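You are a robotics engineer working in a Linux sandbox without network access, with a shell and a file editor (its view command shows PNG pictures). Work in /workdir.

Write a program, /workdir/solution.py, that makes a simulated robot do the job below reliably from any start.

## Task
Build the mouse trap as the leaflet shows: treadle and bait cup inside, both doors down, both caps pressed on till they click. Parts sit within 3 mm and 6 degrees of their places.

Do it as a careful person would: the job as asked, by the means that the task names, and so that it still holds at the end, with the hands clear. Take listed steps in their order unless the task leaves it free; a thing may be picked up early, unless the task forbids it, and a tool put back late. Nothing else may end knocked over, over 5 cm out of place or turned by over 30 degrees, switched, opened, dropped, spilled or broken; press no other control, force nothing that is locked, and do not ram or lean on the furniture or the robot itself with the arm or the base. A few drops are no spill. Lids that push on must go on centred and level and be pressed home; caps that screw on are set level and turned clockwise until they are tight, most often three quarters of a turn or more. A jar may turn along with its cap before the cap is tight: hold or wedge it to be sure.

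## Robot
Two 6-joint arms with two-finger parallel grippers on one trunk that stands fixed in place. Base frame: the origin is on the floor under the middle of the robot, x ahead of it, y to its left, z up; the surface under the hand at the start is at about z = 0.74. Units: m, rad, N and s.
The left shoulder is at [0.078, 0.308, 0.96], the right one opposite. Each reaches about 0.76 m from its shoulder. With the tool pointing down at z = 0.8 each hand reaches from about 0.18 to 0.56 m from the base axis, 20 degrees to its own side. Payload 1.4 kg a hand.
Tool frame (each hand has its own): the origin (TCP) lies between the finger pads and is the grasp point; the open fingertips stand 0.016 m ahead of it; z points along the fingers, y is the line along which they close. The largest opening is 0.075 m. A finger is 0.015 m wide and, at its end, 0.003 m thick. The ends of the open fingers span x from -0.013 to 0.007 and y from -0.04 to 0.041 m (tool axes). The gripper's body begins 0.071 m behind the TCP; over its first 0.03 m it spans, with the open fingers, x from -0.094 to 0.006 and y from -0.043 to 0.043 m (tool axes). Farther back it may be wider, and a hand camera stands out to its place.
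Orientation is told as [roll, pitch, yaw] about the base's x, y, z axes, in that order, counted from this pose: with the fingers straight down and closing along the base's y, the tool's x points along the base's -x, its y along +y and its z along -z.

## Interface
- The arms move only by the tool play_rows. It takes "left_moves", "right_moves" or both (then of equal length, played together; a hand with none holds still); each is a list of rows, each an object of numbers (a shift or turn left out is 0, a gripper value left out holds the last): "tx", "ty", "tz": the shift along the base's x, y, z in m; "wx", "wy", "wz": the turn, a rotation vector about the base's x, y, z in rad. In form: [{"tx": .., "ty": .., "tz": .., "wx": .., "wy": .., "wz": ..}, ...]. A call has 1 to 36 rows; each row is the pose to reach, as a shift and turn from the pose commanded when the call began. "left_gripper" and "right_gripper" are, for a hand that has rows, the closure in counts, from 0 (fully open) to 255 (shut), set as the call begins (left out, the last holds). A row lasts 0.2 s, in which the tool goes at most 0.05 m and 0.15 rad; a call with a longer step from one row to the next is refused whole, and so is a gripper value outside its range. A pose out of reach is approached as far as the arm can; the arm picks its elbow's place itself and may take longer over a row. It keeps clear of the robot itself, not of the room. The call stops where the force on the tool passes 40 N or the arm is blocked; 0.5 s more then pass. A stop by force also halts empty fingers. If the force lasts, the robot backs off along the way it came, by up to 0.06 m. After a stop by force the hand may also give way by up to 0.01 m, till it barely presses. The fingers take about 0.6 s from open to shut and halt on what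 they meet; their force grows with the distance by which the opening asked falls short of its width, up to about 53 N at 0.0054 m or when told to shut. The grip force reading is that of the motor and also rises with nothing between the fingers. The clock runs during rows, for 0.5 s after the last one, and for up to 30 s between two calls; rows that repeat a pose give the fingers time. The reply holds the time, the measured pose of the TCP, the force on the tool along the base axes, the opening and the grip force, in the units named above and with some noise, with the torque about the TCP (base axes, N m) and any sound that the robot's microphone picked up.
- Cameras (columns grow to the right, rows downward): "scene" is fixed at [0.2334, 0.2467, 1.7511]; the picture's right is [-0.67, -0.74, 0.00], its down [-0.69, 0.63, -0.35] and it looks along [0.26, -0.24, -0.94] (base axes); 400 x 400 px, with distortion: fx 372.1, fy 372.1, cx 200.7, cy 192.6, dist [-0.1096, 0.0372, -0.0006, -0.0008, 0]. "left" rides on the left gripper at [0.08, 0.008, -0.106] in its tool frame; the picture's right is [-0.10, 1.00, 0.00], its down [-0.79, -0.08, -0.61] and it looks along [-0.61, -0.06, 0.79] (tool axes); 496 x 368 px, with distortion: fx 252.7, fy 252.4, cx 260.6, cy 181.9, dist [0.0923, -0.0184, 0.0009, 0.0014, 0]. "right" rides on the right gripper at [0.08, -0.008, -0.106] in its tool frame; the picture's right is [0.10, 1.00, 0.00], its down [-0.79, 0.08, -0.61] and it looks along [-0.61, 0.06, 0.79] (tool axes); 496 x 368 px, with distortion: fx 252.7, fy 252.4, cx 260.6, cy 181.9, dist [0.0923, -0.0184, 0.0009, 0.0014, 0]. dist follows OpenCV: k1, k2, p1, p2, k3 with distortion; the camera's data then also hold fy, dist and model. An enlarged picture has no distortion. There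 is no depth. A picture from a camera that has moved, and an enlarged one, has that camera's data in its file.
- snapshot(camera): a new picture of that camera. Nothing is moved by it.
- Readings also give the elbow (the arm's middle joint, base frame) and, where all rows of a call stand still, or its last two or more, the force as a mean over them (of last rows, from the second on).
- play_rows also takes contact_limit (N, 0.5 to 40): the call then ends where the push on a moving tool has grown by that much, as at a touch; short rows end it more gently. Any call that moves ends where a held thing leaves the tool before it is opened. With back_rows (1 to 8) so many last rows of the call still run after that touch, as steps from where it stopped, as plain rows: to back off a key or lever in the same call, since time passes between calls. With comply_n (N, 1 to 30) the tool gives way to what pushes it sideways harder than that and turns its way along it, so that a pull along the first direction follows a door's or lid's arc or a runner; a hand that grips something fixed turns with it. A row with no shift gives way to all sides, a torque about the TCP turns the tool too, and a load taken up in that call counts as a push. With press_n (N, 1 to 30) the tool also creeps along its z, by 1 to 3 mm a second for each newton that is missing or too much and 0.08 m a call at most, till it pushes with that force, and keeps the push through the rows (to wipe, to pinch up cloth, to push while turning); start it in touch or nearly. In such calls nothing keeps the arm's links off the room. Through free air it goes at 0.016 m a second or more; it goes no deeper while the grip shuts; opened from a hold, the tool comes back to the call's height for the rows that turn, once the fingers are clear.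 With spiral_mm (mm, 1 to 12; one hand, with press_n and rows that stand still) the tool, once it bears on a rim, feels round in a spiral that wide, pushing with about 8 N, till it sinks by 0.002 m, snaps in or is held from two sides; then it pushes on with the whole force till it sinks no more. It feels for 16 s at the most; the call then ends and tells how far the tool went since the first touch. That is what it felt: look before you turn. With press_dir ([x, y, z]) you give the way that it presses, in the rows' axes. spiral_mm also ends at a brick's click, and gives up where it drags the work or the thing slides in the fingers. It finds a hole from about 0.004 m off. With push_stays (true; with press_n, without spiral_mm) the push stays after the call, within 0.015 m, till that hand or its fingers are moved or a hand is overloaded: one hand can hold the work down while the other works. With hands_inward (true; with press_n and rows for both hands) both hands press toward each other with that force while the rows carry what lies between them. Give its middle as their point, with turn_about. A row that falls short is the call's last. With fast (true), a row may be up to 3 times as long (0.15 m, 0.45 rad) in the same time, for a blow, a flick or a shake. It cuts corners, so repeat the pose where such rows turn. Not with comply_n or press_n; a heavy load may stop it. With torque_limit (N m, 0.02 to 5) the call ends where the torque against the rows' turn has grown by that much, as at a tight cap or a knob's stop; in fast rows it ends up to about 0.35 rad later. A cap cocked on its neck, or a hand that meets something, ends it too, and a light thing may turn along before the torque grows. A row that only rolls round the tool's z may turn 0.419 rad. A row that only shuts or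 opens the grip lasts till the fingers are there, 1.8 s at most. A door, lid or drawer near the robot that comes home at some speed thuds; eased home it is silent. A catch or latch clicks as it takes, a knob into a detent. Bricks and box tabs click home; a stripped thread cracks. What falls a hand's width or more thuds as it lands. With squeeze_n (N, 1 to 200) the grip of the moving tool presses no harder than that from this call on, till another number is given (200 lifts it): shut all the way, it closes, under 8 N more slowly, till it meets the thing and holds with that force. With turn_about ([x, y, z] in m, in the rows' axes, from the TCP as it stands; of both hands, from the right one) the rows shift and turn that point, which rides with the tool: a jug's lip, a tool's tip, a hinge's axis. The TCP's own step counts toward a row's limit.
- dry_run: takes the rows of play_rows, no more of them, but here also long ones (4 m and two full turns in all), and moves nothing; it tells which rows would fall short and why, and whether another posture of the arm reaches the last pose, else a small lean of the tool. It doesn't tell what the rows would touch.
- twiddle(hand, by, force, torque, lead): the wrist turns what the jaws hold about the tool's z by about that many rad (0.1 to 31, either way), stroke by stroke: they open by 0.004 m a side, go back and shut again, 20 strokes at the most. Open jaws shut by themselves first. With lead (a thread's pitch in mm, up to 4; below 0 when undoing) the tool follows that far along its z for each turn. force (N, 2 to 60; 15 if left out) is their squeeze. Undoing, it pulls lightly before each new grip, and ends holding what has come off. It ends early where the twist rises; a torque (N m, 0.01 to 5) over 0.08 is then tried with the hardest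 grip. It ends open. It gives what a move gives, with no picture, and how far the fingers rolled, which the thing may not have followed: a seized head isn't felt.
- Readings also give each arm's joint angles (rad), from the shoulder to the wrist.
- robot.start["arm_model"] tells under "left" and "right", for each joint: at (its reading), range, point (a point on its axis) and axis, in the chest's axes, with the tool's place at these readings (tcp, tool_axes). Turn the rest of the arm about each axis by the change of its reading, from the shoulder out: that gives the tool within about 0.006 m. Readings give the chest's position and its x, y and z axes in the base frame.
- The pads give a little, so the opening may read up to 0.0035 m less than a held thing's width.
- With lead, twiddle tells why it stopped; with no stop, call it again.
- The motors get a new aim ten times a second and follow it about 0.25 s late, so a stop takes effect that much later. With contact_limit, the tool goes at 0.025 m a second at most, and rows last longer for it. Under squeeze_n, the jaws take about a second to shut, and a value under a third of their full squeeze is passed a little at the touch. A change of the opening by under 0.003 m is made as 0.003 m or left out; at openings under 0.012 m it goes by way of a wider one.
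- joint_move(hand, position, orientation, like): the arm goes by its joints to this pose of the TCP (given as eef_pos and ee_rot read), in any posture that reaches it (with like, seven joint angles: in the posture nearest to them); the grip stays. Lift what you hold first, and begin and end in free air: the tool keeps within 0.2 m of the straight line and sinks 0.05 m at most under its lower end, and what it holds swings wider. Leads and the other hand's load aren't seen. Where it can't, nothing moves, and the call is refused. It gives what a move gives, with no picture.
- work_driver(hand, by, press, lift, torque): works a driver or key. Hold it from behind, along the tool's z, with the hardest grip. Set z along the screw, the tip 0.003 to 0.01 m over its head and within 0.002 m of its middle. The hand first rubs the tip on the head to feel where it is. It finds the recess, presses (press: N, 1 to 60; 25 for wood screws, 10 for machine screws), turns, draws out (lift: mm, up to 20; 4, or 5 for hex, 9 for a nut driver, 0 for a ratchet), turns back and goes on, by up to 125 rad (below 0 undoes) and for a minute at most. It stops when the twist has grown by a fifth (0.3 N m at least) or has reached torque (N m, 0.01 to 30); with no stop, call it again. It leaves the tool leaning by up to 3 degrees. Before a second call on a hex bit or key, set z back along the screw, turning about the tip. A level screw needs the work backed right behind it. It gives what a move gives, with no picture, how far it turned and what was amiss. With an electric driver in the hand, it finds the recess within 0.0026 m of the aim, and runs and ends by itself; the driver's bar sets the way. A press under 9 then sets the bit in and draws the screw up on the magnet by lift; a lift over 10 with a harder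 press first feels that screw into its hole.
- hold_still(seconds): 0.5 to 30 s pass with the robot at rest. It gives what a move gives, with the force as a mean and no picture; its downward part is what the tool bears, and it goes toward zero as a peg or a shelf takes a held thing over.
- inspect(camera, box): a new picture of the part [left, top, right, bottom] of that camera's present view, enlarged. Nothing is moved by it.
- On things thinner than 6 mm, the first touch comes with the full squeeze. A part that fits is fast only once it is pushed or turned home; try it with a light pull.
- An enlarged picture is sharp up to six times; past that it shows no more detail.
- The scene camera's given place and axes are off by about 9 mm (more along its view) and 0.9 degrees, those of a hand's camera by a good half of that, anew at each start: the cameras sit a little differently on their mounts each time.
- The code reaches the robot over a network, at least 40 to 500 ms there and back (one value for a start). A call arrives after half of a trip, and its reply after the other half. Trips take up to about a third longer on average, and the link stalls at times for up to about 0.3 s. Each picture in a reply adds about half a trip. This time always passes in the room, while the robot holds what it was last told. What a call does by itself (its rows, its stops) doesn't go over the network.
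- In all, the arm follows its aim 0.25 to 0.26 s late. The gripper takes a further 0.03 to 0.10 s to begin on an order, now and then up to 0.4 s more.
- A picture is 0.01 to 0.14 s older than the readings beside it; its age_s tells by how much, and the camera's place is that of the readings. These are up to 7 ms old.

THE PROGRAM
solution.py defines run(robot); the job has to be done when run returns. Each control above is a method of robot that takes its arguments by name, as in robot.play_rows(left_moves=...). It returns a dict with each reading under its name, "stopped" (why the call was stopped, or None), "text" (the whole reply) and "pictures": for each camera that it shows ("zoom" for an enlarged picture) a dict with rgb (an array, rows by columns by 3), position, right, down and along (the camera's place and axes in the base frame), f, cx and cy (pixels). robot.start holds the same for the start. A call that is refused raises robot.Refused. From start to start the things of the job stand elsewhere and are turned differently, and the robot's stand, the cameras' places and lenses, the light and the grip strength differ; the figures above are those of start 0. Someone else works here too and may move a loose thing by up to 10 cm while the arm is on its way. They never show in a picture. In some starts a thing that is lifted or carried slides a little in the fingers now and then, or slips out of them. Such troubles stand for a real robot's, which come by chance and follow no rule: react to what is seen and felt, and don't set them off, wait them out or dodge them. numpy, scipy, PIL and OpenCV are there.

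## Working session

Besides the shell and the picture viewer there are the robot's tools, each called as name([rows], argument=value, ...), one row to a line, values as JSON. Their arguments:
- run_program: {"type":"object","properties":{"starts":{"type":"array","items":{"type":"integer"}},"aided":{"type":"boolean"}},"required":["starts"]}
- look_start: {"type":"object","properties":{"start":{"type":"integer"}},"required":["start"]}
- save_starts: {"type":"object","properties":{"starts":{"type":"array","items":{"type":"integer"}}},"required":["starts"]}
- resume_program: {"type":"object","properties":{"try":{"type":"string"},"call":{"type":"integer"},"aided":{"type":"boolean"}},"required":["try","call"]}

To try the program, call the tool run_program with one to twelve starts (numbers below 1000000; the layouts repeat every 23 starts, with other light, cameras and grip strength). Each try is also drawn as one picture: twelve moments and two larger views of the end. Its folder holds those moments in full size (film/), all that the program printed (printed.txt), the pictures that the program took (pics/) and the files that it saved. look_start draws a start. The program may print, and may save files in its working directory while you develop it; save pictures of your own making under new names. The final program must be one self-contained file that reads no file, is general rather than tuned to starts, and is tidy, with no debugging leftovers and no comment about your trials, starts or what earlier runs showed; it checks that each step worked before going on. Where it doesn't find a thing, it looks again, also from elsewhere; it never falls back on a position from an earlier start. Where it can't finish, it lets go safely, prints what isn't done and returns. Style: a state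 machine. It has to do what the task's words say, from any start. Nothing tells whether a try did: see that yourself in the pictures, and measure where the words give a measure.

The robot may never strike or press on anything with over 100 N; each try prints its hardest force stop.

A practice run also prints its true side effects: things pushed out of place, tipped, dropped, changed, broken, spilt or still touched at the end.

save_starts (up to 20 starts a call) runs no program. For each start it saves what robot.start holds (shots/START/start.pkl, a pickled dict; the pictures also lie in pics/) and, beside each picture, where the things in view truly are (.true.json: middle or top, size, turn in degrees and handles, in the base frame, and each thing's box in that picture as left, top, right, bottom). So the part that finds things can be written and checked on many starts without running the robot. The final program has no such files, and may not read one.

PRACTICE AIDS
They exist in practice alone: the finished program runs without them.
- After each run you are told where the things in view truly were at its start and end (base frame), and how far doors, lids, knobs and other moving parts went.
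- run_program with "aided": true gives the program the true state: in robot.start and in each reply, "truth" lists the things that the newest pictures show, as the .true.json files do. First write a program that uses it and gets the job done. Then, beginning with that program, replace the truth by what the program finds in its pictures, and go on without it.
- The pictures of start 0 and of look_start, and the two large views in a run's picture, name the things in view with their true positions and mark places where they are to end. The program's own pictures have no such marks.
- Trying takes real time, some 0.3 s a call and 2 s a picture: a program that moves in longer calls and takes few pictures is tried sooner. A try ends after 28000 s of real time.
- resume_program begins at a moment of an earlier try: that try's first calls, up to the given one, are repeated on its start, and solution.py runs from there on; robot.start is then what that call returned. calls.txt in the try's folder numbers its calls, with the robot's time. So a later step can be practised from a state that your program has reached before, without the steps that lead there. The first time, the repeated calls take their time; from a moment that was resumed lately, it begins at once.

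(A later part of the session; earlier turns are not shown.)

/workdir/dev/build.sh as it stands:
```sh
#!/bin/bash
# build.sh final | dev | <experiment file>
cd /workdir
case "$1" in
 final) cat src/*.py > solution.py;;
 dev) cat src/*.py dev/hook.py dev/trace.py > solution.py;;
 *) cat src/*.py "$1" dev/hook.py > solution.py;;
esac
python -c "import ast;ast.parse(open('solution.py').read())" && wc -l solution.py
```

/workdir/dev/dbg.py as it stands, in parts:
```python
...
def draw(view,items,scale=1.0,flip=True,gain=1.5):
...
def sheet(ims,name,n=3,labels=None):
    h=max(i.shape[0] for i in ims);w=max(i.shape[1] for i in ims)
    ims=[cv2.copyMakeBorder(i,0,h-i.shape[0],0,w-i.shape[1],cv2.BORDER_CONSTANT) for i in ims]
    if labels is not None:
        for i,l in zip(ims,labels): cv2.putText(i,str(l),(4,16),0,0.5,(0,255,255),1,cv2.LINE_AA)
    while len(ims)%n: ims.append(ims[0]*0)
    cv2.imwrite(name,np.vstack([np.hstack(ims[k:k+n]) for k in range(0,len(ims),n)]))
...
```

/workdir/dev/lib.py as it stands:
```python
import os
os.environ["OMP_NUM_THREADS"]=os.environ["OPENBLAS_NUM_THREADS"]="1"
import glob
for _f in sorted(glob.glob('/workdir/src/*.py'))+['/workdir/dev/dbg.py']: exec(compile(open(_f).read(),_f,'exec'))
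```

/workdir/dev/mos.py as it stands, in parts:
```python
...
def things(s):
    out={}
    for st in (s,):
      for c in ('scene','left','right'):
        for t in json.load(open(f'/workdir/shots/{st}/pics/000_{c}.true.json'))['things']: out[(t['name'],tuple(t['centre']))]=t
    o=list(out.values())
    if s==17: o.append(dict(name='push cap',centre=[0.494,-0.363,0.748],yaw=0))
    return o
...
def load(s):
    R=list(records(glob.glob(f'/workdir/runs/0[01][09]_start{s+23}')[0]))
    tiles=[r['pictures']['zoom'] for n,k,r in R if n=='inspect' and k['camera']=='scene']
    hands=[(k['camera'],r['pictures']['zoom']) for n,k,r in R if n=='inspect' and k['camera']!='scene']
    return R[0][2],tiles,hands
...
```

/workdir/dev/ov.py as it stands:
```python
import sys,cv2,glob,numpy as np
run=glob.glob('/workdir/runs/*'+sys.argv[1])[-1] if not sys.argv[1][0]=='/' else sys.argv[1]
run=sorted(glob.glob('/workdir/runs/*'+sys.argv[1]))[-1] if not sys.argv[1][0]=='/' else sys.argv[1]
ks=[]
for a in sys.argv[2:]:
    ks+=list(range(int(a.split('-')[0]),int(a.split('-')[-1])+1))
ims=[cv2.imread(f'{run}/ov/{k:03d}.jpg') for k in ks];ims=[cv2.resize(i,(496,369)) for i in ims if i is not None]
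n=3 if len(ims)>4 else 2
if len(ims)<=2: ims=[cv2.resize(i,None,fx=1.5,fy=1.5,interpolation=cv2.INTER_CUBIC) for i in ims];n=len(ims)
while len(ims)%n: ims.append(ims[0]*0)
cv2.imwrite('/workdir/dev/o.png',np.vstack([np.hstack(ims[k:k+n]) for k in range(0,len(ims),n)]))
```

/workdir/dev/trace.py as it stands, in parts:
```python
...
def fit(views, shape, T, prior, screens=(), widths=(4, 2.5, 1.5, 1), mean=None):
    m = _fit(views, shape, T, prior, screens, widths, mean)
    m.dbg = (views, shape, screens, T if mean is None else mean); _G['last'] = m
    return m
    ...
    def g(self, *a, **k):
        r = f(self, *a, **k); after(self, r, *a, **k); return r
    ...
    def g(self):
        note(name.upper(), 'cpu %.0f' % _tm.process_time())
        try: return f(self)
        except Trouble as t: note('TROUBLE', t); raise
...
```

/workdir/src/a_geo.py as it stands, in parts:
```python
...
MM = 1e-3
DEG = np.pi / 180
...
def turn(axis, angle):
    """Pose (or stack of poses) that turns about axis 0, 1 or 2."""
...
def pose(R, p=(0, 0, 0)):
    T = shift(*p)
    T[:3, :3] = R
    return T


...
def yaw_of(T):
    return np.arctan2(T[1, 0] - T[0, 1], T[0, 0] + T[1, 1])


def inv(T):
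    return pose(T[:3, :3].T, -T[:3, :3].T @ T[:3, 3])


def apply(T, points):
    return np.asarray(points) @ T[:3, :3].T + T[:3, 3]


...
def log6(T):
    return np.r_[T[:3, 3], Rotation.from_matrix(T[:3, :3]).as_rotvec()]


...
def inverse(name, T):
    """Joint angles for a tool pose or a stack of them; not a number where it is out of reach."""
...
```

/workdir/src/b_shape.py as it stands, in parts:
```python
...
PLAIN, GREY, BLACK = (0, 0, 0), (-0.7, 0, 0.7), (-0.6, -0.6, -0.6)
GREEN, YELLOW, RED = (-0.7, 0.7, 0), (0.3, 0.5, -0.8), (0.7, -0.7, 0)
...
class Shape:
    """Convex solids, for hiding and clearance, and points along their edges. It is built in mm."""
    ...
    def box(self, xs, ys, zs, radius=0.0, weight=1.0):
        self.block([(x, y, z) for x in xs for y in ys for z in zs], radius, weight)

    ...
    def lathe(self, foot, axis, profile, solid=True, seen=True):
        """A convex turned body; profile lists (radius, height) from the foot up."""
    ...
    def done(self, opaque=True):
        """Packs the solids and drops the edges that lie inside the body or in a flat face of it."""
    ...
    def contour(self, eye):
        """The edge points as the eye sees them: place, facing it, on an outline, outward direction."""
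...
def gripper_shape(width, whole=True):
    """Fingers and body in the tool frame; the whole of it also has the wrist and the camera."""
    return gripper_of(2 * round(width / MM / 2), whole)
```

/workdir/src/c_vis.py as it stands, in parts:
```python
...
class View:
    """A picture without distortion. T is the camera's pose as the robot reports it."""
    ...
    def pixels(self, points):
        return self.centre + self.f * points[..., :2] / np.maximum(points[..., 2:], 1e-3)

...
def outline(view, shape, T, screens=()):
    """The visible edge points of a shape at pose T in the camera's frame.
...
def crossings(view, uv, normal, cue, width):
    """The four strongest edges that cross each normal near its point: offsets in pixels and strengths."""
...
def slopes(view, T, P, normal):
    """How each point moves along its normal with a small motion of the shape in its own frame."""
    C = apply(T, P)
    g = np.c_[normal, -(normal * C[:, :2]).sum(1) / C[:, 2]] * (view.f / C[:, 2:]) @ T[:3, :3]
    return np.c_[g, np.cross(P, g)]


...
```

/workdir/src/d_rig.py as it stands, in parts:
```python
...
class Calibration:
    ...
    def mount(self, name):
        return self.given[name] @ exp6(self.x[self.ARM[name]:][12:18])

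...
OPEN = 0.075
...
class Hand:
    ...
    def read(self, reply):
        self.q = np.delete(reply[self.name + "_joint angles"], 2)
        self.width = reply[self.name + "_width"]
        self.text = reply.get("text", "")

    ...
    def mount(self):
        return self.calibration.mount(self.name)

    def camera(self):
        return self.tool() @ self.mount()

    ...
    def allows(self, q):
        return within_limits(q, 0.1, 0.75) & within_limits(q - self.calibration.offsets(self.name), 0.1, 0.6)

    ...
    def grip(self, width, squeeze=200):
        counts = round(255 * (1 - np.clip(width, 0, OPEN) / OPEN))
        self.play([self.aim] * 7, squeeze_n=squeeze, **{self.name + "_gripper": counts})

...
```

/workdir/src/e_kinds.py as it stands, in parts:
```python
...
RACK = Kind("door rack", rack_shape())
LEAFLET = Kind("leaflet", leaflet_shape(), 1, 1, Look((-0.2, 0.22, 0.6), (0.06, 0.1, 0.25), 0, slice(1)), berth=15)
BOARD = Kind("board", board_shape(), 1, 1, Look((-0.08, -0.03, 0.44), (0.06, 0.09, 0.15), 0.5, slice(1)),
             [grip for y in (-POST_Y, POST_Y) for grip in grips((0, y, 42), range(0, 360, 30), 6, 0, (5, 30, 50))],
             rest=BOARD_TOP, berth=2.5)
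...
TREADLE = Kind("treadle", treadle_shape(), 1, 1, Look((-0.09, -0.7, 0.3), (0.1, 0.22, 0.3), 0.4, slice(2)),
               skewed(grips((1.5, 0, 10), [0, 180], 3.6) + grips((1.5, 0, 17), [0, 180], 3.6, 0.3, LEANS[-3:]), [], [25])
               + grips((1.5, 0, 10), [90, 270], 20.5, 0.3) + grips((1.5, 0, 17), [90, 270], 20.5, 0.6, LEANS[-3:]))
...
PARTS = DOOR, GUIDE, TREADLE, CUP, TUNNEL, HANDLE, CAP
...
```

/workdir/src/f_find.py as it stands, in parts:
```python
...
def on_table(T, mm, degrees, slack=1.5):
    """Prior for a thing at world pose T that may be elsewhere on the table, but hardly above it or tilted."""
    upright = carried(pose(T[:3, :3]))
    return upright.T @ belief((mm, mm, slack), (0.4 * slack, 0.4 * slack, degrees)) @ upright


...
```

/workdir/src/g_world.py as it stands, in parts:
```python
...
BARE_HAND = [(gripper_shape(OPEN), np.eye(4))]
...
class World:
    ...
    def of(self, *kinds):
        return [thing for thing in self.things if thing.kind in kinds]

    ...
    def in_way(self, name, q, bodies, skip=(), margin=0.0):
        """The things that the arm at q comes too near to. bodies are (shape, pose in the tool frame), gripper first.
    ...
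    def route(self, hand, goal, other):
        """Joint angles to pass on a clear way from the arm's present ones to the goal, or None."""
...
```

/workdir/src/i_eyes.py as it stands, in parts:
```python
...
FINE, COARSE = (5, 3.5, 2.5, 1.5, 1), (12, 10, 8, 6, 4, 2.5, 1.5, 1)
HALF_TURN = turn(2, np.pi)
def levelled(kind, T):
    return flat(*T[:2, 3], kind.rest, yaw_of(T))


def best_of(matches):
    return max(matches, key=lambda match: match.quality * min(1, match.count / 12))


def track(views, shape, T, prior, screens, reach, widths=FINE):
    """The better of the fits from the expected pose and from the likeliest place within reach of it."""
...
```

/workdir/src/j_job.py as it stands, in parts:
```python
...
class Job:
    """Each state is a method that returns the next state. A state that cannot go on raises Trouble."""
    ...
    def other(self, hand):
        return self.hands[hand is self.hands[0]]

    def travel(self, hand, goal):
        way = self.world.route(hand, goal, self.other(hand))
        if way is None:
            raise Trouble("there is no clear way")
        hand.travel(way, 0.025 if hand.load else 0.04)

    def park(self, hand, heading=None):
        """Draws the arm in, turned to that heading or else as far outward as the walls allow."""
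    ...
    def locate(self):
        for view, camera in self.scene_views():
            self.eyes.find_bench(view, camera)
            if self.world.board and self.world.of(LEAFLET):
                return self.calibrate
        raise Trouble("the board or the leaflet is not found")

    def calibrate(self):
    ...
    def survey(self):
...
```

```bash
cd /workdir && grep -n -E "MOVE|TROUBLE|forget|SURVEY|INSERT" runs/012_start33/notes.txt | cut -c1-150 | head -24; grep -E " board #" runs/012_start33/notes.txt | head -10 | cut -c1-170
```

```text
26:[58 85s] SURVEY cpu 13
39:[109 137s] MOVE treadle right lean 0 w4 cost 0.0 0.0 [ 0.289  -0.0845] -> seat
48:[116 153s] MOVE treadle right lean 24 w20 cost 0.6 0.8 [ 0.2887 -0.0851] -> seat
53:[120 162s] MOVE treadle right lean 12 w4 cost 0.0 0.0 [ 0.2925 -0.0878] -> seat
62:[127 179s] MOVE treadle right lean 24 w20 cost 0.6 0.8 [ 0.2885 -0.0843] -> seat
67:[131 189s] MOVE treadle right lean 0 w4 cost 0.0 0.0 [ 0.292  -0.0878] -> seat
76:[138 206s] MOVE treadle right lean 24 w20 cost 0.6 0.8 [ 0.2889 -0.0842] -> seat
81:[142 215s] MOVE treadle right lean 12 w4 cost 0.0 0.0 [ 0.2924 -0.0875] -> seat
90:[149 233s] MOVE treadle right lean 24 w20 cost 0.6 0.8 [ 0.2886 -0.0842] -> seat
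95:[153 242s] MOVE treadle right lean 12 w4 cost 0.0 0.0 [ 0.2925 -0.0881] -> seat
104:[160 258s] MOVE treadle right lean 24 w20 cost 0.6 0.8 [ 0.2878 -0.0849] -> seat
109:[164 266s] MOVE treadle right lean 12 w4 cost 0.0 0.0 [ 0.2923 -0.0875] -> seat
118:[171 284s] MOVE treadle right lean 24 w20 cost 0.6 0.8 [ 0.2878 -0.0845] -> seat
123:[175 292s] MOVE treadle right lean 12 w4 cost 0.0 0.0 [ 0.2921 -0.0876] -> seat
132:[182 308s] MOVE treadle right lean 24 w20 cost 0.6 0.8 [ 0.2885 -0.0842] -> seat
137:[186 317s] MOVE treadle right lean 0 w4 cost 0.0 0.0 [ 0.2922 -0.0876] -> seat
148:[195 335s] MOVE treadle right lean 24 w20 cost 0.6 0.8 [ 0.2885 -0.0843] -> seat
153:[199 344s] MOVE treadle right lean 12 w4 cost 0.0 0.0 [ 0.293  -0.0867] -> seat
162:[206 361s] MOVE treadle right lean 24 w20 cost 0.6 0.8 [ 0.2878 -0.0842] -> seat
167:[210 370s] MOVE treadle right lean 12 w4 cost 0.0 0.0 [ 0.2924 -0.0875] -> seat
176:[217 387s] MOVE treadle right lean 24 w20 cost 0.6 0.8 [ 0.2882 -0.0846] -> seat
181:[221 396s] MOVE treadle right lean 0 w4 cost 0.0 0.0 [ 0.2918 -0.0875] -> seat
190:[228 413s] MOVE treadle right lean 24 w20 cost 0.6 0.8 [ 0.2884 -0.0846] -> seat
195:[232 422s] MOVE treadle right lean 12 w4 cost 0.0 0.0 [ 0.2927 -0.0867] -> seat
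[21 19s]  board #4 q0.79 n796 d(-10.09 -2.16 -3.34 | 0.13 -0.92 -1.03) sd(0.1 0.2 0.2|0.1 0.1 0.1) chi1  truth[0.6 2.8 0. ] yaw0
[23 24s]  board #5 q0.79 n524 d(3.36 -0.87 0.74 | -0.15 -0.35 0.37) sd(0.2 0.4 0.4|0.2 0.1 0.1) chi2  truth[-1.   3.  -0.1] yaw0
[25 29s]  board #6 q0.78 n824 d(2.44 1.14 -4.35 | 0.20 -0.12 0.20) sd(0.2 0.2 0.2|0.1 0.1 0.1) chi8  truth[-1.7  4.6 -1.5] yaw0
[27 32s]  board #7 q0.80 n774 d(1.58 3.46 -4.84 | 0.40 0.24 0.43) sd(0.1 0.2 0.3|0.1 0.1 0.1) chi7  truth[-1.3  4.9 -1.2] yaw1
[29 36s]  board #8 q0.77 n795 d(-1.73 0.61 -1.13 | 0.09 0.01 -0.10) sd(0.1 0.2 0.2|0.1 0.1 0.1) chi2  truth[-3.8  2.7 -1. ] yaw0
[38 54s]  board #12 q0.87 n650 d(-2.15 -0.46 -6.94 | 0.42 1.68 2.33) sd(0.1 0.1 0.3|0.2 0.1 0.1) chi2  truth[-1.9  2.9 -0.3] yaw0
[40 60s]  board #13 q0.86 n714 d(-3.47 -2.35 -1.60 | -0.67 0.43 0.06) sd(0.1 0.1 0.3|0.1 0.1 0.1) chi5  truth[-3.6  2.6 -0.4] yaw0
[42 67s]  board #14 q0.81 n768 d(-1.46 1.36 0.24 | -0.04 0.25 0.39) sd(0.1 0.1 0.2|0.1 0.1 0.0) chi4  truth[-4.2  2.6 -0.3] yaw0
[44 73s]  board #15 q0.83 n700 d(-1.11 1.48 -0.72 | 0.10 0.13 -0.04) sd(0.1 0.1 0.2|0.1 0.1 0.0) chi4  truth[-4.7  2.7 -0.5] yaw0
[46 78s]  board #16 q0.78 n698 d(-0.08 -1.68 -0.53 | -0.13 -0.05 0.04) sd(0.1 0.2 0.2|0.1 0.1 0.1) chi2  truth[-4.3  0.6 -0.5] yaw0
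```

```bash
cd /workdir && python dev/ov.py 012_start23 17 20 21 24 35 39 43 44 47; python - <<'E'
import pickle
for s in (0,5,10,14):
    d=pickle.load(open(f'/workdir/dev/sv/{s}.pkl','rb'))
    print(s,[(t['name'].split()[-1],t['size']) for t in d['things']][:7])
E
```

```text
0 [('board', [0.22, 0.116, 0.088]), ('treadle', [0.052, 0.044, 0.028]), ('cup', [0.024, 0.024, 0.024]), ('tunnel', [0.14, 0.056, 0.06]), ('handle', [0.018, 0.106, 0.039]), ('guide', [0.016, 0.104, 0.078]), ('door', [0.012, 0.062, 0.102])]
5 [('board', [0.22, 0.116, 0.088]), ('treadle', [0.052, 0.044, 0.028]), ('cup', [0.024, 0.024, 0.024]), ('tunnel', [0.14, 0.056, 0.06]), ('handle', [0.018, 0.106, 0.039]), ('guide', [0.016, 0.104, 0.078]), ('door', [0.012, 0.062, 0.102])]
10 [('board', [0.22, 0.116, 0.088]), ('treadle', [0.052, 0.044, 0.028]), ('cup', [0.024, 0.024, 0.024]), ('tunnel', [0.14, 0.056, 0.06]), ('handle', [0.018, 0.106, 0.039]), ('guide', [0.016, 0.104, 0.078]), ('door', [0.012, 0.062, 0.102])]
14 [('board', [0.22, 0.116, 0.088]), ('treadle', [0.052, 0.044, 0.028]), ('cup', [0.024, 0.024, 0.024]), ('tunnel', [0.14, 0.056, 0.06]), ('handle', [0.018, 0.106, 0.039]), ('guide', [0.016, 0.104, 0.078]), ('door', [0.012, 0.062, 0.102])]
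```

View /workdir/dev/o.png

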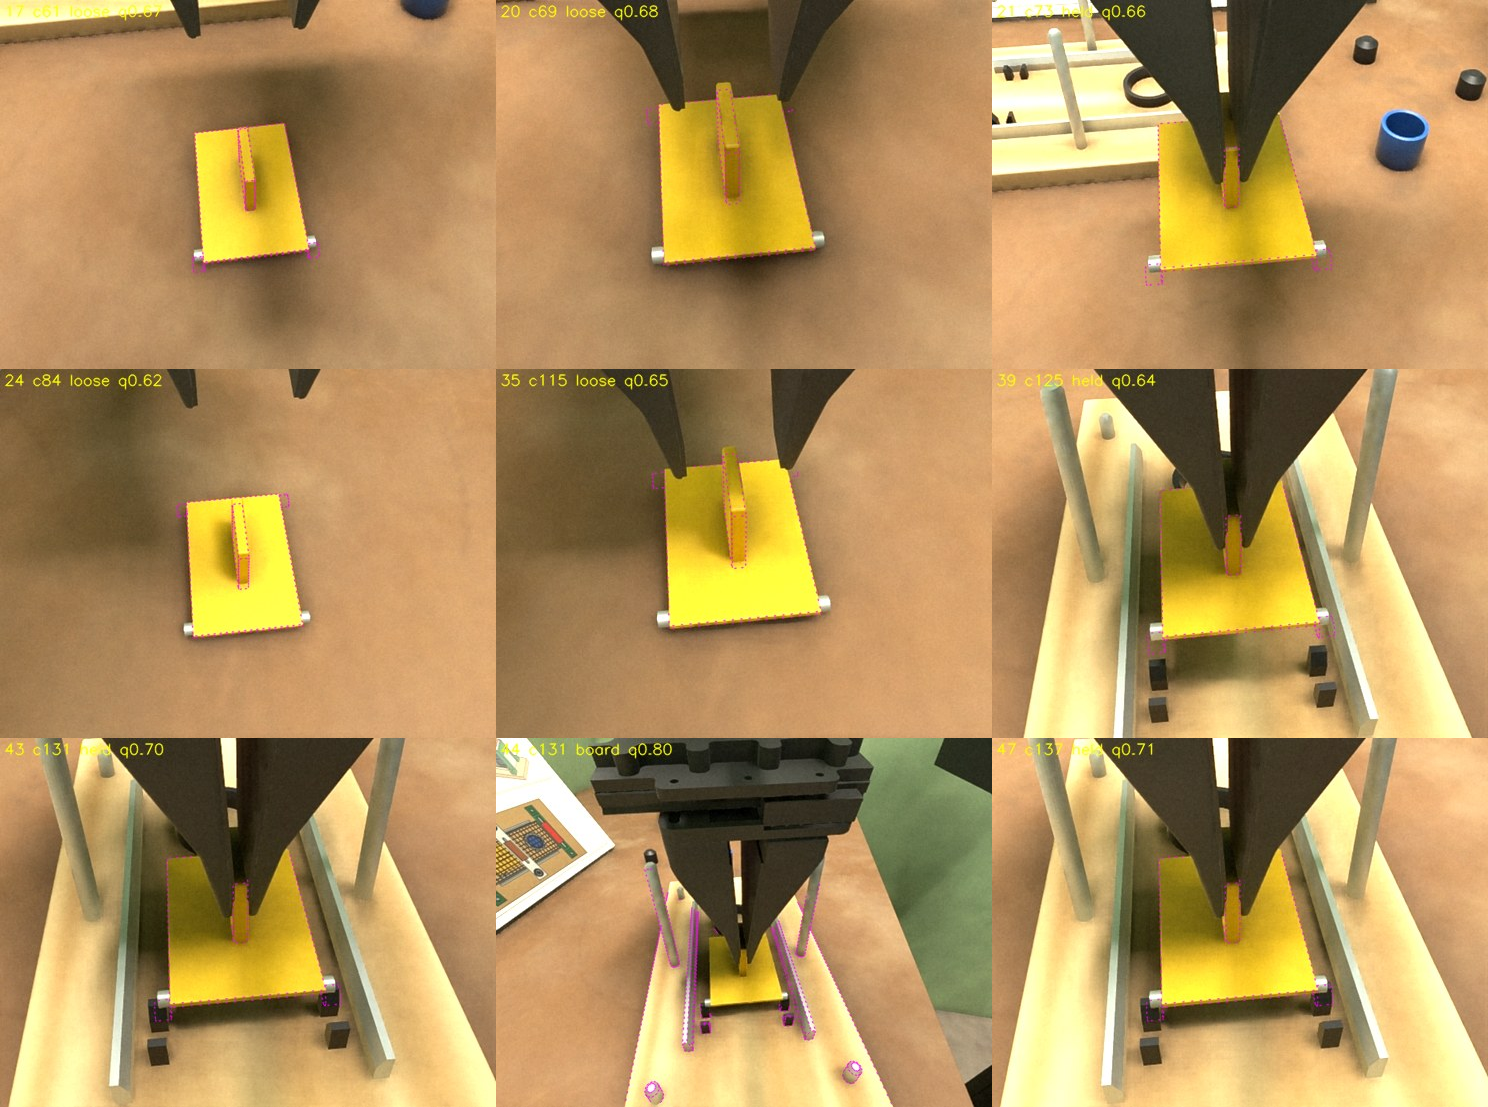

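```bash
cd /workdir && cat > dev/x4.py <<'E'

def run(robot):
    J=Job(robot);J.locate();J.calibrate();J.survey();W=J.world;out=[];rng=np.random.default_rng(1)
    targets=[(W.of(k)[-1],W.of(k)[-1].shape.middle,7) for k in PARTS]+[(W.board,np.array(p)*MM,4) for p in [(-50,0,5),(45,0,5),(0,0,40)]]
    for hand in J.hands:
        J.park(J.other(hand));hand.grip(OPEN)
        for th,mid,n in targets:
            c=apply(th.T,mid)
            if (c[1]>0.03)!=(hand.name=='left'): continue
            N=6000;az=rng.uniform(-np.pi,np.pi,N);el=rng.uniform(12,85,N)*DEG;d=rng.uniform(0.15,0.2,N)+0.3*min(th.shape.size,0.15)
            tools=[]
            for a,e,r in zip(az,el,d):
                z=np.array([np.cos(a)*np.cos(e),np.sin(a)*np.cos(e),-np.sin(e)]);x=np.array([-np.sin(a),np.cos(a),0])
                cam=pose(np.c_[x,np.cross(z,x),z],c-r*z)@turn(2,rng.normal()*0.3)@turn(0,-0.25)
                tools.append(cam@inv(hand.mount()))
            q=inverse(hand.name,np.array(tools));ok=hand.allows(q);q=q[ok];dirs=np.c_[np.cos(az)*np.cos(el),np.sin(az)*np.cos(el),np.sin(el)][ok]
            nov=np.ones(len(q))*2-dirs[:,2];tries=0
            while n and tries<400 and len(q):
                k=np.argmax(nov);nov[k]=-9;tries+=1
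                if W.in_way(hand.name,q[k],BARE_HAND,margin=0.015) or W.route(hand,q[k],J.other(hand)) is None: continue
                J.travel(hand,q[k]);n-=1;nov=np.minimum(nov,np.linalg.norm(dirs-dirs[k],axis=1))
                pts=apply(th.T,th.shape.hull) if th is not W.board else c+np.array([(a,b,h) for a in(-1,1) for b in(-1,1) for h in (-0.3,0.6)])*0.045
                uv=hand.lens.pixels(apply(inv(hand.camera()),pts));size=hand.lens.size
                span=size*np.clip(((np.ptp(uv,axis=0)+36)/size).max(),0.2,1);m=np.clip((uv.min(0)+uv.max(0))/2,span/2,size-span/2)
                pic=robot.inspect(camera=hand.name,box=np.r_[m-span/2,m+span/2].round().astype(int).tolist())['pictures']['zoom']
                whole=robot.inspect(camera=hand.name,box=[0,0,*size.tolist()])['pictures']['zoom'] if th is W.board else None
                out.append(dict(kind=th.kind.name,pic=pic,whole=whole,camera=hand.camera(),T=th.T,mount=hand.mount(),others=[(o.kind.name,o.T) for o in W.things[1:] if o is not th]))
    import pickle;pickle.dump(out,open('close.pkl','wb'))
E
dev/build.sh dev/x4.py
```

```text
2140 solution.py
```

run_program(starts=[23,28,33,37])

```text
start 23: the program ran to its end; ended at 462 s after 194 calls; force stops 0; side effects: none; picture: runs/013_start23/film.png
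truly, at the start (base frame, m): trap board middle [0.526, 0.098, 0.784], turned -89.0 degrees; trap treadle middle [0.38, 0.027, 0.754], turned 2.0 degrees; bait cup middle [0.473, -0.074, 0.752], turned -75.0 degrees; mesh tunnel middle [0.565, 0.332, 0.77], turned -70.0 degrees; carrying handle middle [0.429, -0.288, 0.759], turned -121.0 degrees; door guide middle [0.406, 0.372, 0.779], turned -74.0 degrees; drop door middle [0.56, -0.201, 0.797], turned -90.0 degrees; door guide middle [0.43, 0.273, 0.779], turned -104.0 degrees; drop door middle [0.56, -0.257, 0.797], turned -90.0 degrees; push cap middle [0.522, -0.134, 0.748], turned 14.0 degrees; push cap middle [0.564, -0.081, 0.748], turned 81.0 degrees
truly, at the end (base frame, m): trap board middle [0.526, 0.098, 0.784], turned -89.0 degrees; trap treadle middle [0.38, 0.027, 0.754], turned 2.0 degrees; bait cup middle [0.473, -0.074, 0.752], turned -75.0 degrees; mesh tunnel middle [0.565, 0.332, 0.77], turned -70.0 degrees; carrying handle middle [0.429, -0.288, 0.759], turned -121.0 degrees; door guide middle [0.406, 0.372, 0.779], turned -74.0 degrees; drop door middle [0.56, -0.201, 0.797], turned -90.0 degrees; door guide middle [0.43, 0.273, 0.779], turned -104.0 degrees; drop door middle [0.56, -0.257, 0.797], turned -90.0 degrees; push cap middle [0.522, -0.134, 0.748], turned 14.0 degrees; push cap middle [0.564, -0.081, 0.748], turned 81.0 degrees; mouse trap leaflet middle [0.731, 0.099, 0.873], turned -91.0 degrees
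calls 194 cpu 38

start 28: the program ran to its end; ended at 444 s after 194 calls; force stops 0; side effects: none; picture: runs/013_start28/film.png
truly, at the start (base frame, m): trap board middle [0.538, 0.047, 0.784], turned -73.0 degrees; trap treadle middle [0.362, 0.144, 0.754], turned 46.0 degrees; bait cup middle [0.406, 0.232, 0.752], turned 33.0 degrees; mesh tunnel middle [0.502, 0.316, 0.77], turned 121.0 degrees; carrying handle middle [0.404, -0.016, 0.759], turned 24.0 degrees; door guide middle [0.43, 0.464, 0.779], turned -93.0 degrees; drop door middle [0.51, -0.201, 0.797], turned -90.0 degrees; door guide middle [0.322, 0.245, 0.779], turned -97.0 degrees; drop door middle [0.51, -0.257, 0.797], turned -90.0 degrees; push cap middle [0.367, 0.062, 0.748], turned 164.0 degrees; push cap middle [0.4, -0.238, 0.748], turned 30.0 degrees
truly, at the end (base frame, m): trap board middle [0.538, 0.047, 0.784], turned -73.0 degrees; trap treadle middle [0.362, 0.144, 0.754], turned 46.0 degrees; bait cup middle [0.406, 0.232, 0.752], turned 33.0 degrees; mesh tunnel middle [0.502, 0.316, 0.77], turned 121.0 degrees; carrying handle middle [0.404, -0.016, 0.759], turned 24.0 degrees; door guide middle [0.43, 0.464, 0.779], turned -93.0 degrees; drop door middle [0.51, -0.201, 0.797], turned -90.0 degrees; door guide middle [0.322, 0.245, 0.779], turned -97.0 degrees; drop door middle [0.51, -0.257, 0.797], turned -90.0 degrees; push cap middle [0.367, 0.062, 0.748], turned 164.0 degrees; push cap middle [0.4, -0.238, 0.748], turned 30.0 degrees; mouse trap leaflet middle [0.744, 0.058, 0.873], turned -91.0 degrees
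calls 194 cpu 40

start 33: the program ran to its end; ended at 454 s after 236 calls; force stops 0; side effects: none; picture: runs/013_start33/film.png
truly, at the start (base frame, m): trap board middle [0.422, -0.182, 0.784], turned 20.0 degrees; trap treadle middle [0.295, -0.086, 0.754], turned 25.0 degrees; bait cup middle [0.491, -0.011, 0.752], turned -111.0 degrees; mesh tunnel middle [0.603, -0.071, 0.77], turned -6.0 degrees; carrying handle middle [0.426, -0.362, 0.759], turned 139.0 degrees; door guide middle [0.653, 0.074, 0.779], turned -149.0 degrees; drop door middle [0.254, -0.397, 0.797], turned -135.0 degrees; door guide middle [0.536, 0.071, 0.779], turned -117.0 degrees; drop door middle [0.214, -0.436, 0.797], turned -135.0 degrees; push cap middle [0.175, -0.27, 0.748], turned -105.0 degrees; push cap middle [0.254, -0.14, 0.748], turned -11.0 degrees; mouse trap leaflet middle [0.632, -0.344, 0.873], turned -135.0 degrees
truly, at the end (base frame, m): trap board middle [0.422, -0.182, 0.784], turned 20.0 degrees; trap treadle middle [0.295, -0.086, 0.754], turned 25.0 degrees; bait cup middle [0.491, -0.011, 0.752], turned -111.0 degrees; mesh tunnel middle [0.603, -0.071, 0.77], turned -6.0 degrees; carrying handle middle [0.426, -0.362, 0.759], turned 139.0 degrees; door guide middle [0.653, 0.074, 0.779], turned -149.0 degrees; drop door middle [0.254, -0.397, 0.797], turned -135.0 degrees; door guide middle [0.536, 0.071, 0.779], turned -117.0 degrees; drop door middle [0.214, -0.436, 0.797], turned -135.0 degrees; push cap middle [0.175, -0.27, 0.748], turned -105.0 degrees; push cap middle [0.254, -0.14, 0.748], turned -11.0 degrees; mouse trap leaflet middle [0.632, -0.344, 0.873], turned -135.0 degrees
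calls 236 cpu 45

start 37: the program ran to its end; ended at 474 s after 182 calls; force stops 0; side effects: none; picture: runs/013_start37/film.png
truly, at the start (base frame, m): trap board middle [0.534, 0.135, 0.784], turned -84.0 degrees; trap treadle middle [0.37, 0.096, 0.754], turned -73.0 degrees; bait cup middle [0.551, 0.333, 0.752], turned 126.0 degrees; mesh tunnel middle [0.59, 0.446, 0.77], turned -102.0 degrees; carrying handle middle [0.409, -0.161, 0.759], turned 49.0 degrees; door guide middle [0.4, 0.427, 0.779], turned -111.0 degrees; drop door middle [0.56, -0.151, 0.797], turned -90.0 degrees; door guide middle [0.441, 0.307, 0.779], turned -86.0 degrees; drop door middle [0.56, -0.207, 0.797], turned -90.0 degrees; push cap middle [0.441, -0.009, 0.748], turned -20.0 degrees; push cap middle [0.446, -0.252, 0.748], turned 52.0 degrees
truly, at the end (base frame, m): trap board middle [0.534, 0.135, 0.784], turned -84.0 degrees; trap treadle middle [0.37, 0.096, 0.754], turned -73.0 degrees; bait cup middle [0.551, 0.333, 0.752], turned 126.0 degrees; mesh tunnel middle [0.59, 0.446, 0.77], turned -102.0 degrees; carrying handle middle [0.409, -0.161, 0.759], turned 49.0 degrees; door guide middle [0.4, 0.427, 0.779], turned -111.0 degrees; drop door middle [0.56, -0.151, 0.797], turned -90.0 degrees; door guide middle [0.441, 0.307, 0.779], turned -86.0 degrees; drop door middle [0.56, -0.207, 0.797], turned -90.0 degrees; push cap middle [0.441, -0.009, 0.748], turned -20.0 degrees; push cap middle [0.446, -0.252, 0.748], turned 52.0 degrees; mouse trap leaflet middle [0.795, 0.191, 0.873], turned -91.0 degrees
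calls 182 cpu 36
```

```bash
cd /workdir && cat > dev/cl.py <<'E'
exec(open('/workdir/dev/lib.py').read())
K={k.name:k for k in PARTS+(BOARD,LEAFLET,RACK)}
def load(kind):
    out=[]
    for r in sorted(glob.glob('/workdir/runs/013_*')):
        for d in pickle.load(open(r+'/close.pkl','rb')):
            if d['kind']==kind:
                d['view']=View(d['pic']);d['views']=[d['view']]+([View(d['whole'])] if d['whole'] else []);back=inv(d['camera']);d['run']=r
                d['screens']=[(gripper_shape(OPEN,False),inv(d['mount']),2*MM)]+[(K[n].shape,back@T,2*MM) for n,T in d['others']]
                out.append(d)
    return out
def first(d,shape,k):
    T=inv(d['camera'])@d['T'];pr=on_table(d['T'],6,0.5 if k.round else 4,2.5)
    ms=[track(d['views'],shape,T@F,on_table(d['T']@F,6,0.5 if k.round else 4,2.5),d['screens'],0.012,COARSE) for F in ([np.eye(4),HALF_TURN] if k is TREADLE else [np.eye(4)])]
    return ms
E
cat > /tmp/a.py <<'E'
exec(open('/workdir/dev/cl.py').read())
k=K[sys.argv[1]];D=load(k.name);print(len(D))
D=D[:int(sys.argv[2])] if len(sys.argv)==3 else [D[int(a)] for a in sys.argv[2:]]
sheet([np.ascontiguousarray(np.clip(d['view'].rgb[::-1,::-1,::-1]*1.3,0,255).astype(np.uint8)) for d in D],'/workdir/dev/o.png',3,range(len(D)))
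E
python /tmp/a.py treadle 12
```

```text
28
```

View /workdir/dev/o.png

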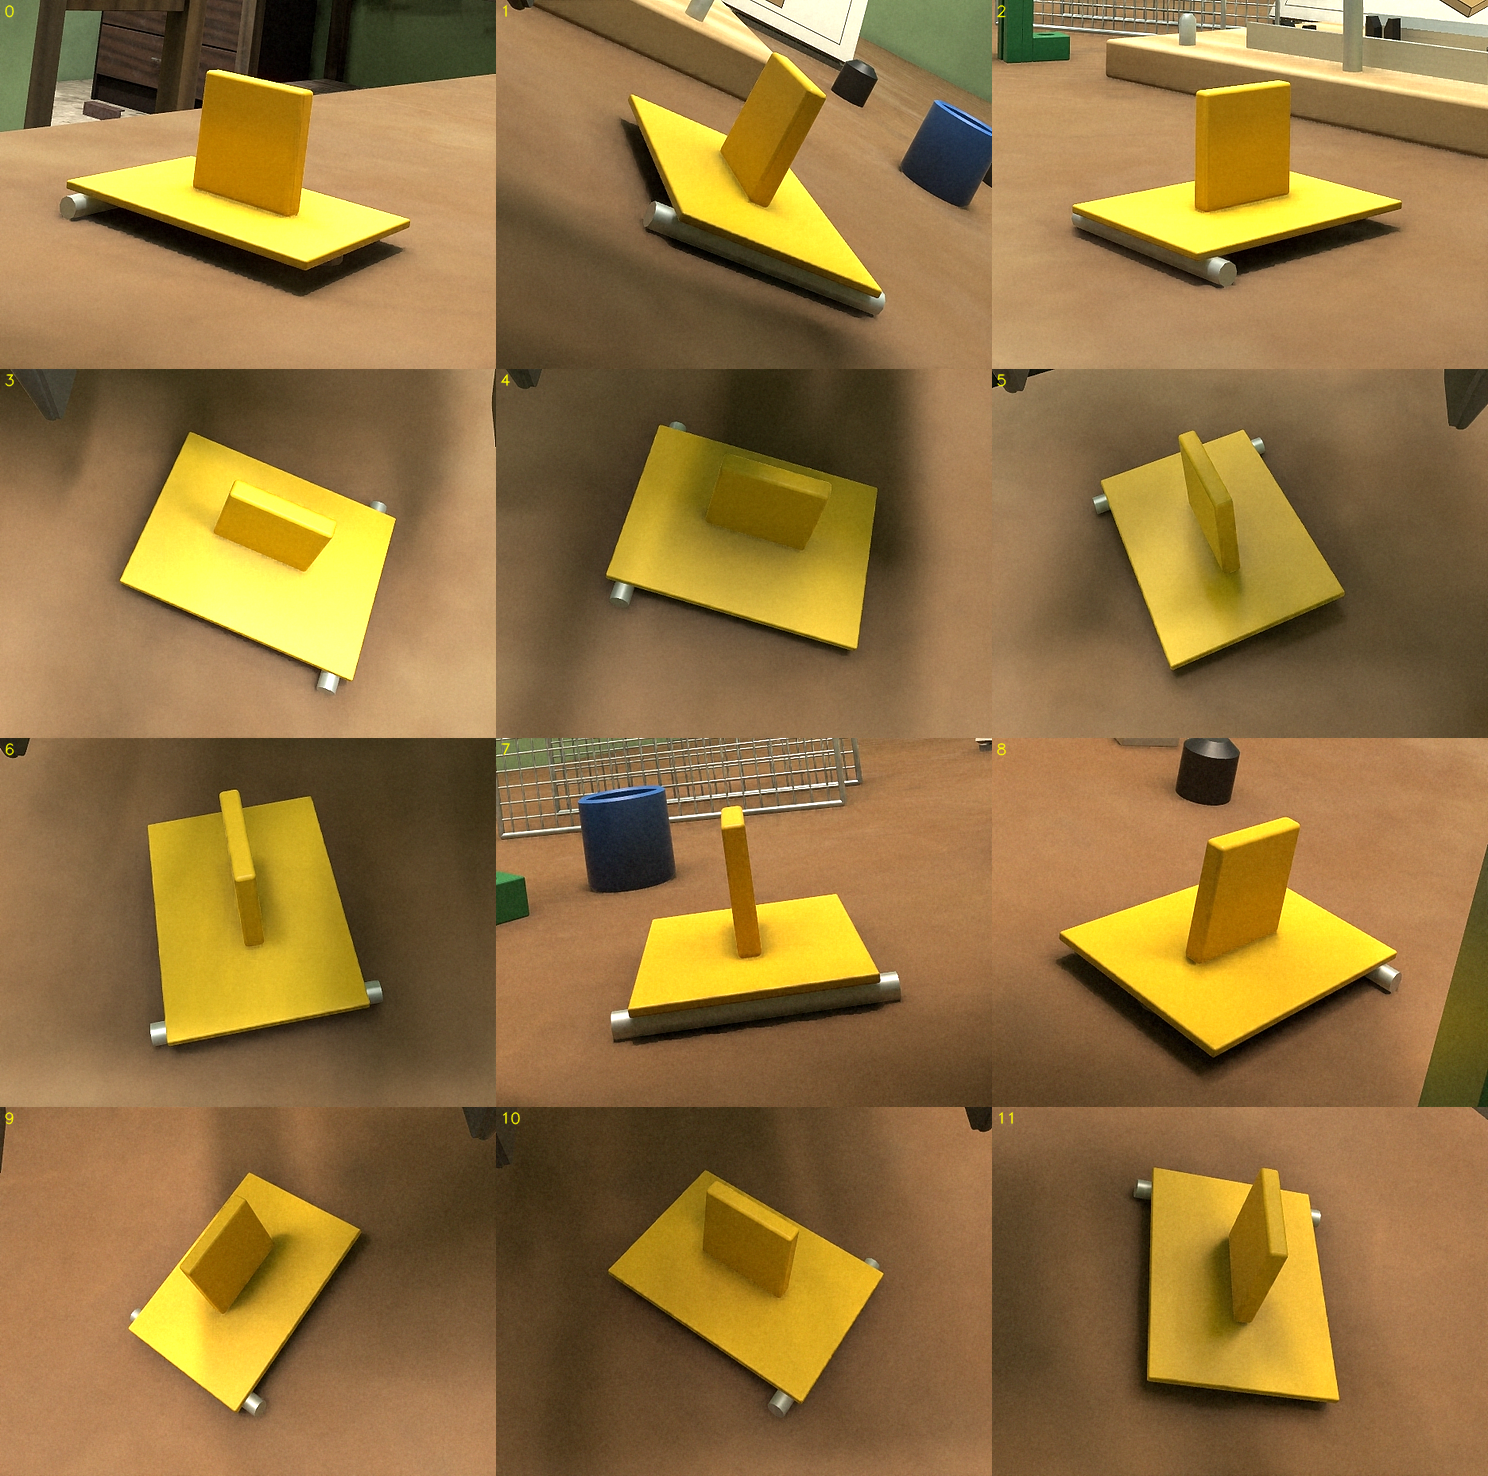

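```bash
cd /workdir && cat >> dev/cl.py <<'E'

def refine(k,make,par,sig=None,D=None,rounds=((6,4),(4,3),(3,2),(2,1.5),(1.5,1.2),(1.2,1),(1,1)),show=9,minq=0.35):
    """par: dict of start values (mm); sig: dict of prior sd (default 1.5)"""
    D=D or load(k.name);names=list(par);x0=np.array([par[n] for n in names],float);x=x0.copy();sd=np.array([(sig or {}).get(n,1.5) for n in names])
    mk=lambda x: make(**dict(zip(names,x)))
    shape=mk(x)
    for d in D:
        ms=first(d,shape,k);m=best_of(ms);d['fit']=m.T;d['mean']=inv(d['camera'])@levelled(k,d['camera']@m.T);d['q']=m.quality
    if k is TREADLE:
        for r in {d['run'] for d in D}:
            G=[d for d in D if d['run']==r];ref=max(G,key=lambda d:d['q'])
            votes=sum(np.sign(np.cos(yaw_of(d['camera']@d['fit'])-yaw_of(ref['camera']@ref['fit']))) for d in G)
            for d in G:
                if np.cos(yaw_of(d['camera']@d['fit'])-yaw_of(ref['camera']@ref['fit']))*votes<0: d['fit']=d['fit']@HALF_TURN;d['mean']=d['mean']@HALF_TURN
    for widths in rounds:
        shape=mk(x);pert=[]
        for j in range(len(x)):
            for e in (0.01,-0.01,0.003,-0.003):
                s=mk(x+e*np.eye(len(x))[j])
                if len(s.points)==len(shape.points) and np.abs(s.points-shape.points).max()<0.2*MM: pert.append((s,e));break
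            else: pert.append((shape,1.0))
        H=np.diag(1/sd**2);b=(x0-x)/sd**2
        for d in D:
            pr=on_table(d['camera']@d['mean'],10,0.3 if k.round else 5,1.5);w=widths[-1]
            m=fit(d['views'],shape,d['fit'],pr,d['screens'],widths,d['mean']);T=d['fit']=m.T;d['q']=m.quality
            if m.quality<minq*(w<1.6): continue
            n=len(x);A=np.zeros((6+n,6+n));g=np.zeros(6+n);A[:6,:6]=pr;g[:6]=-pr@log6(inv(d['mean'])@T)
            for v in d['views']:
                i,P,uv,nor,cue=outline(v,shape,T,d['screens'])
                if not len(i): continue
                off,pw=crossings(v,uv,nor,cue,w);like=pw*np.exp(-0.5*(off/w)**2);sh=like/(like.sum(1,keepdims=True)+0.15)*shape.weight[i][:,None]/(2*w*w)/4
                eye=inv(T)[:3,3];cols=[np.clip(((v.pixels(apply(T,s.contour(eye)[0][i]))-uv)*nor).sum(1)/e,-30,30) for s,e in pert]
                J=np.c_[slopes(v,T,P,nor),np.array(cols).T];A+=J.T@(J*sh.sum(1)[:,None]);g+=J.T@(sh*off).sum(1)
            Z_=np.linalg.solve(A[:6,:6],A[:6,6:]);H+=A[6:,6:]-A[6:,:6]@Z_;b+=g[6:]-Z_.T@g[:6]
        x=x+1.3*np.linalg.solve(H,b)
    s_=np.sqrt(np.diag(np.linalg.inv(H)))
    print(k.name,' '.join('%s=%.2f%s'%(n,v,'(%.1f)'%e if e>0.1 else '') for n,v,e in zip(names,x,s_)))
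    dz=[((d['camera']@d['fit'])[2,3]-k.rest)/MM for d in D]
    print(' q',np.round([d['q'] for d in D],2).tolist());print(' dz',np.round(dz,1).tolist(),'median %.2f'%np.median(dz))
    shape=mk(x);pick=D[::max(1,len(D)//show)][:show]
    sheet([draw(d['view'],[(shape,d['fit'],d['screens'])],gain=1.3) for d in pick],'/workdir/dev/o.png',3,['%.2f'%d['q'] for d in pick])
    return dict(zip(names,x)),D
E
cat > /tmp/a.py <<'E'
exec(open('/workdir/dev/cl.py').read())
def make(L,W,z0,z1,f0,f1,ft,top,ax,ar,al,r1,r2):
    s = Shape(2.0, YELLOW)
    s.box((-L, L), (-W, W), (z0, z1), r1)
    s.box((f0, f1), (-ft, ft), (z1, top), r2)
    s.cue = GREY
    s.lathe((ax, -al, ar), Y, [(ar, 0), (ar, 2*al)])
    return s.done()
refine(TREADLE,make,dict(L=26,W=19,z0=4.5,z1=6,f0=-10,f1=10,ft=1.9,top=28,ax=-22.5,ar=2.3,al=22,r1=0.3,r2=0.6),dict(L=0.1,al=0.2,r1=0.1,r2=0.2,top=0.3))
E
time python /tmp/a.py
```

```text
treadle L=26.06 W=19.04 z0=4.12 z1=5.53 f0=-10.07 f1=11.85 ft=2.04 top=27.92 ax=-22.09 ar=2.01 al=22.09 r1=0.15 r2=0.65(0.1)
 q [0.87, 0.85, 0.85, 0.73, 0.83, 0.82, 0.87, 0.91, 0.59, 0.68, 0.67, 0.65, 0.72, 0.57, 0.83, 0.92, 0.8, 0.81, 0.85, 0.85, 0.87, 0.85, 0.85, 0.86, 0.79, 0.82, 0.85, 0.77]
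 dz [0.5, 1.7, 1.0, -0.3, 0.9, 0.4, -0.1, 0.2, -2.1, -1.2, -1.5, -0.9, -0.4, -0.6, 0.1, 0.8, 0.4, 0.9, 0.3, 0.0, 1.3, 0.6, 0.9, 1.1, 0.1, 1.0, 0.6, 0.3] median 0.36
real	0m17.345s
user	0m16.575s
sys	0m0.787s
```

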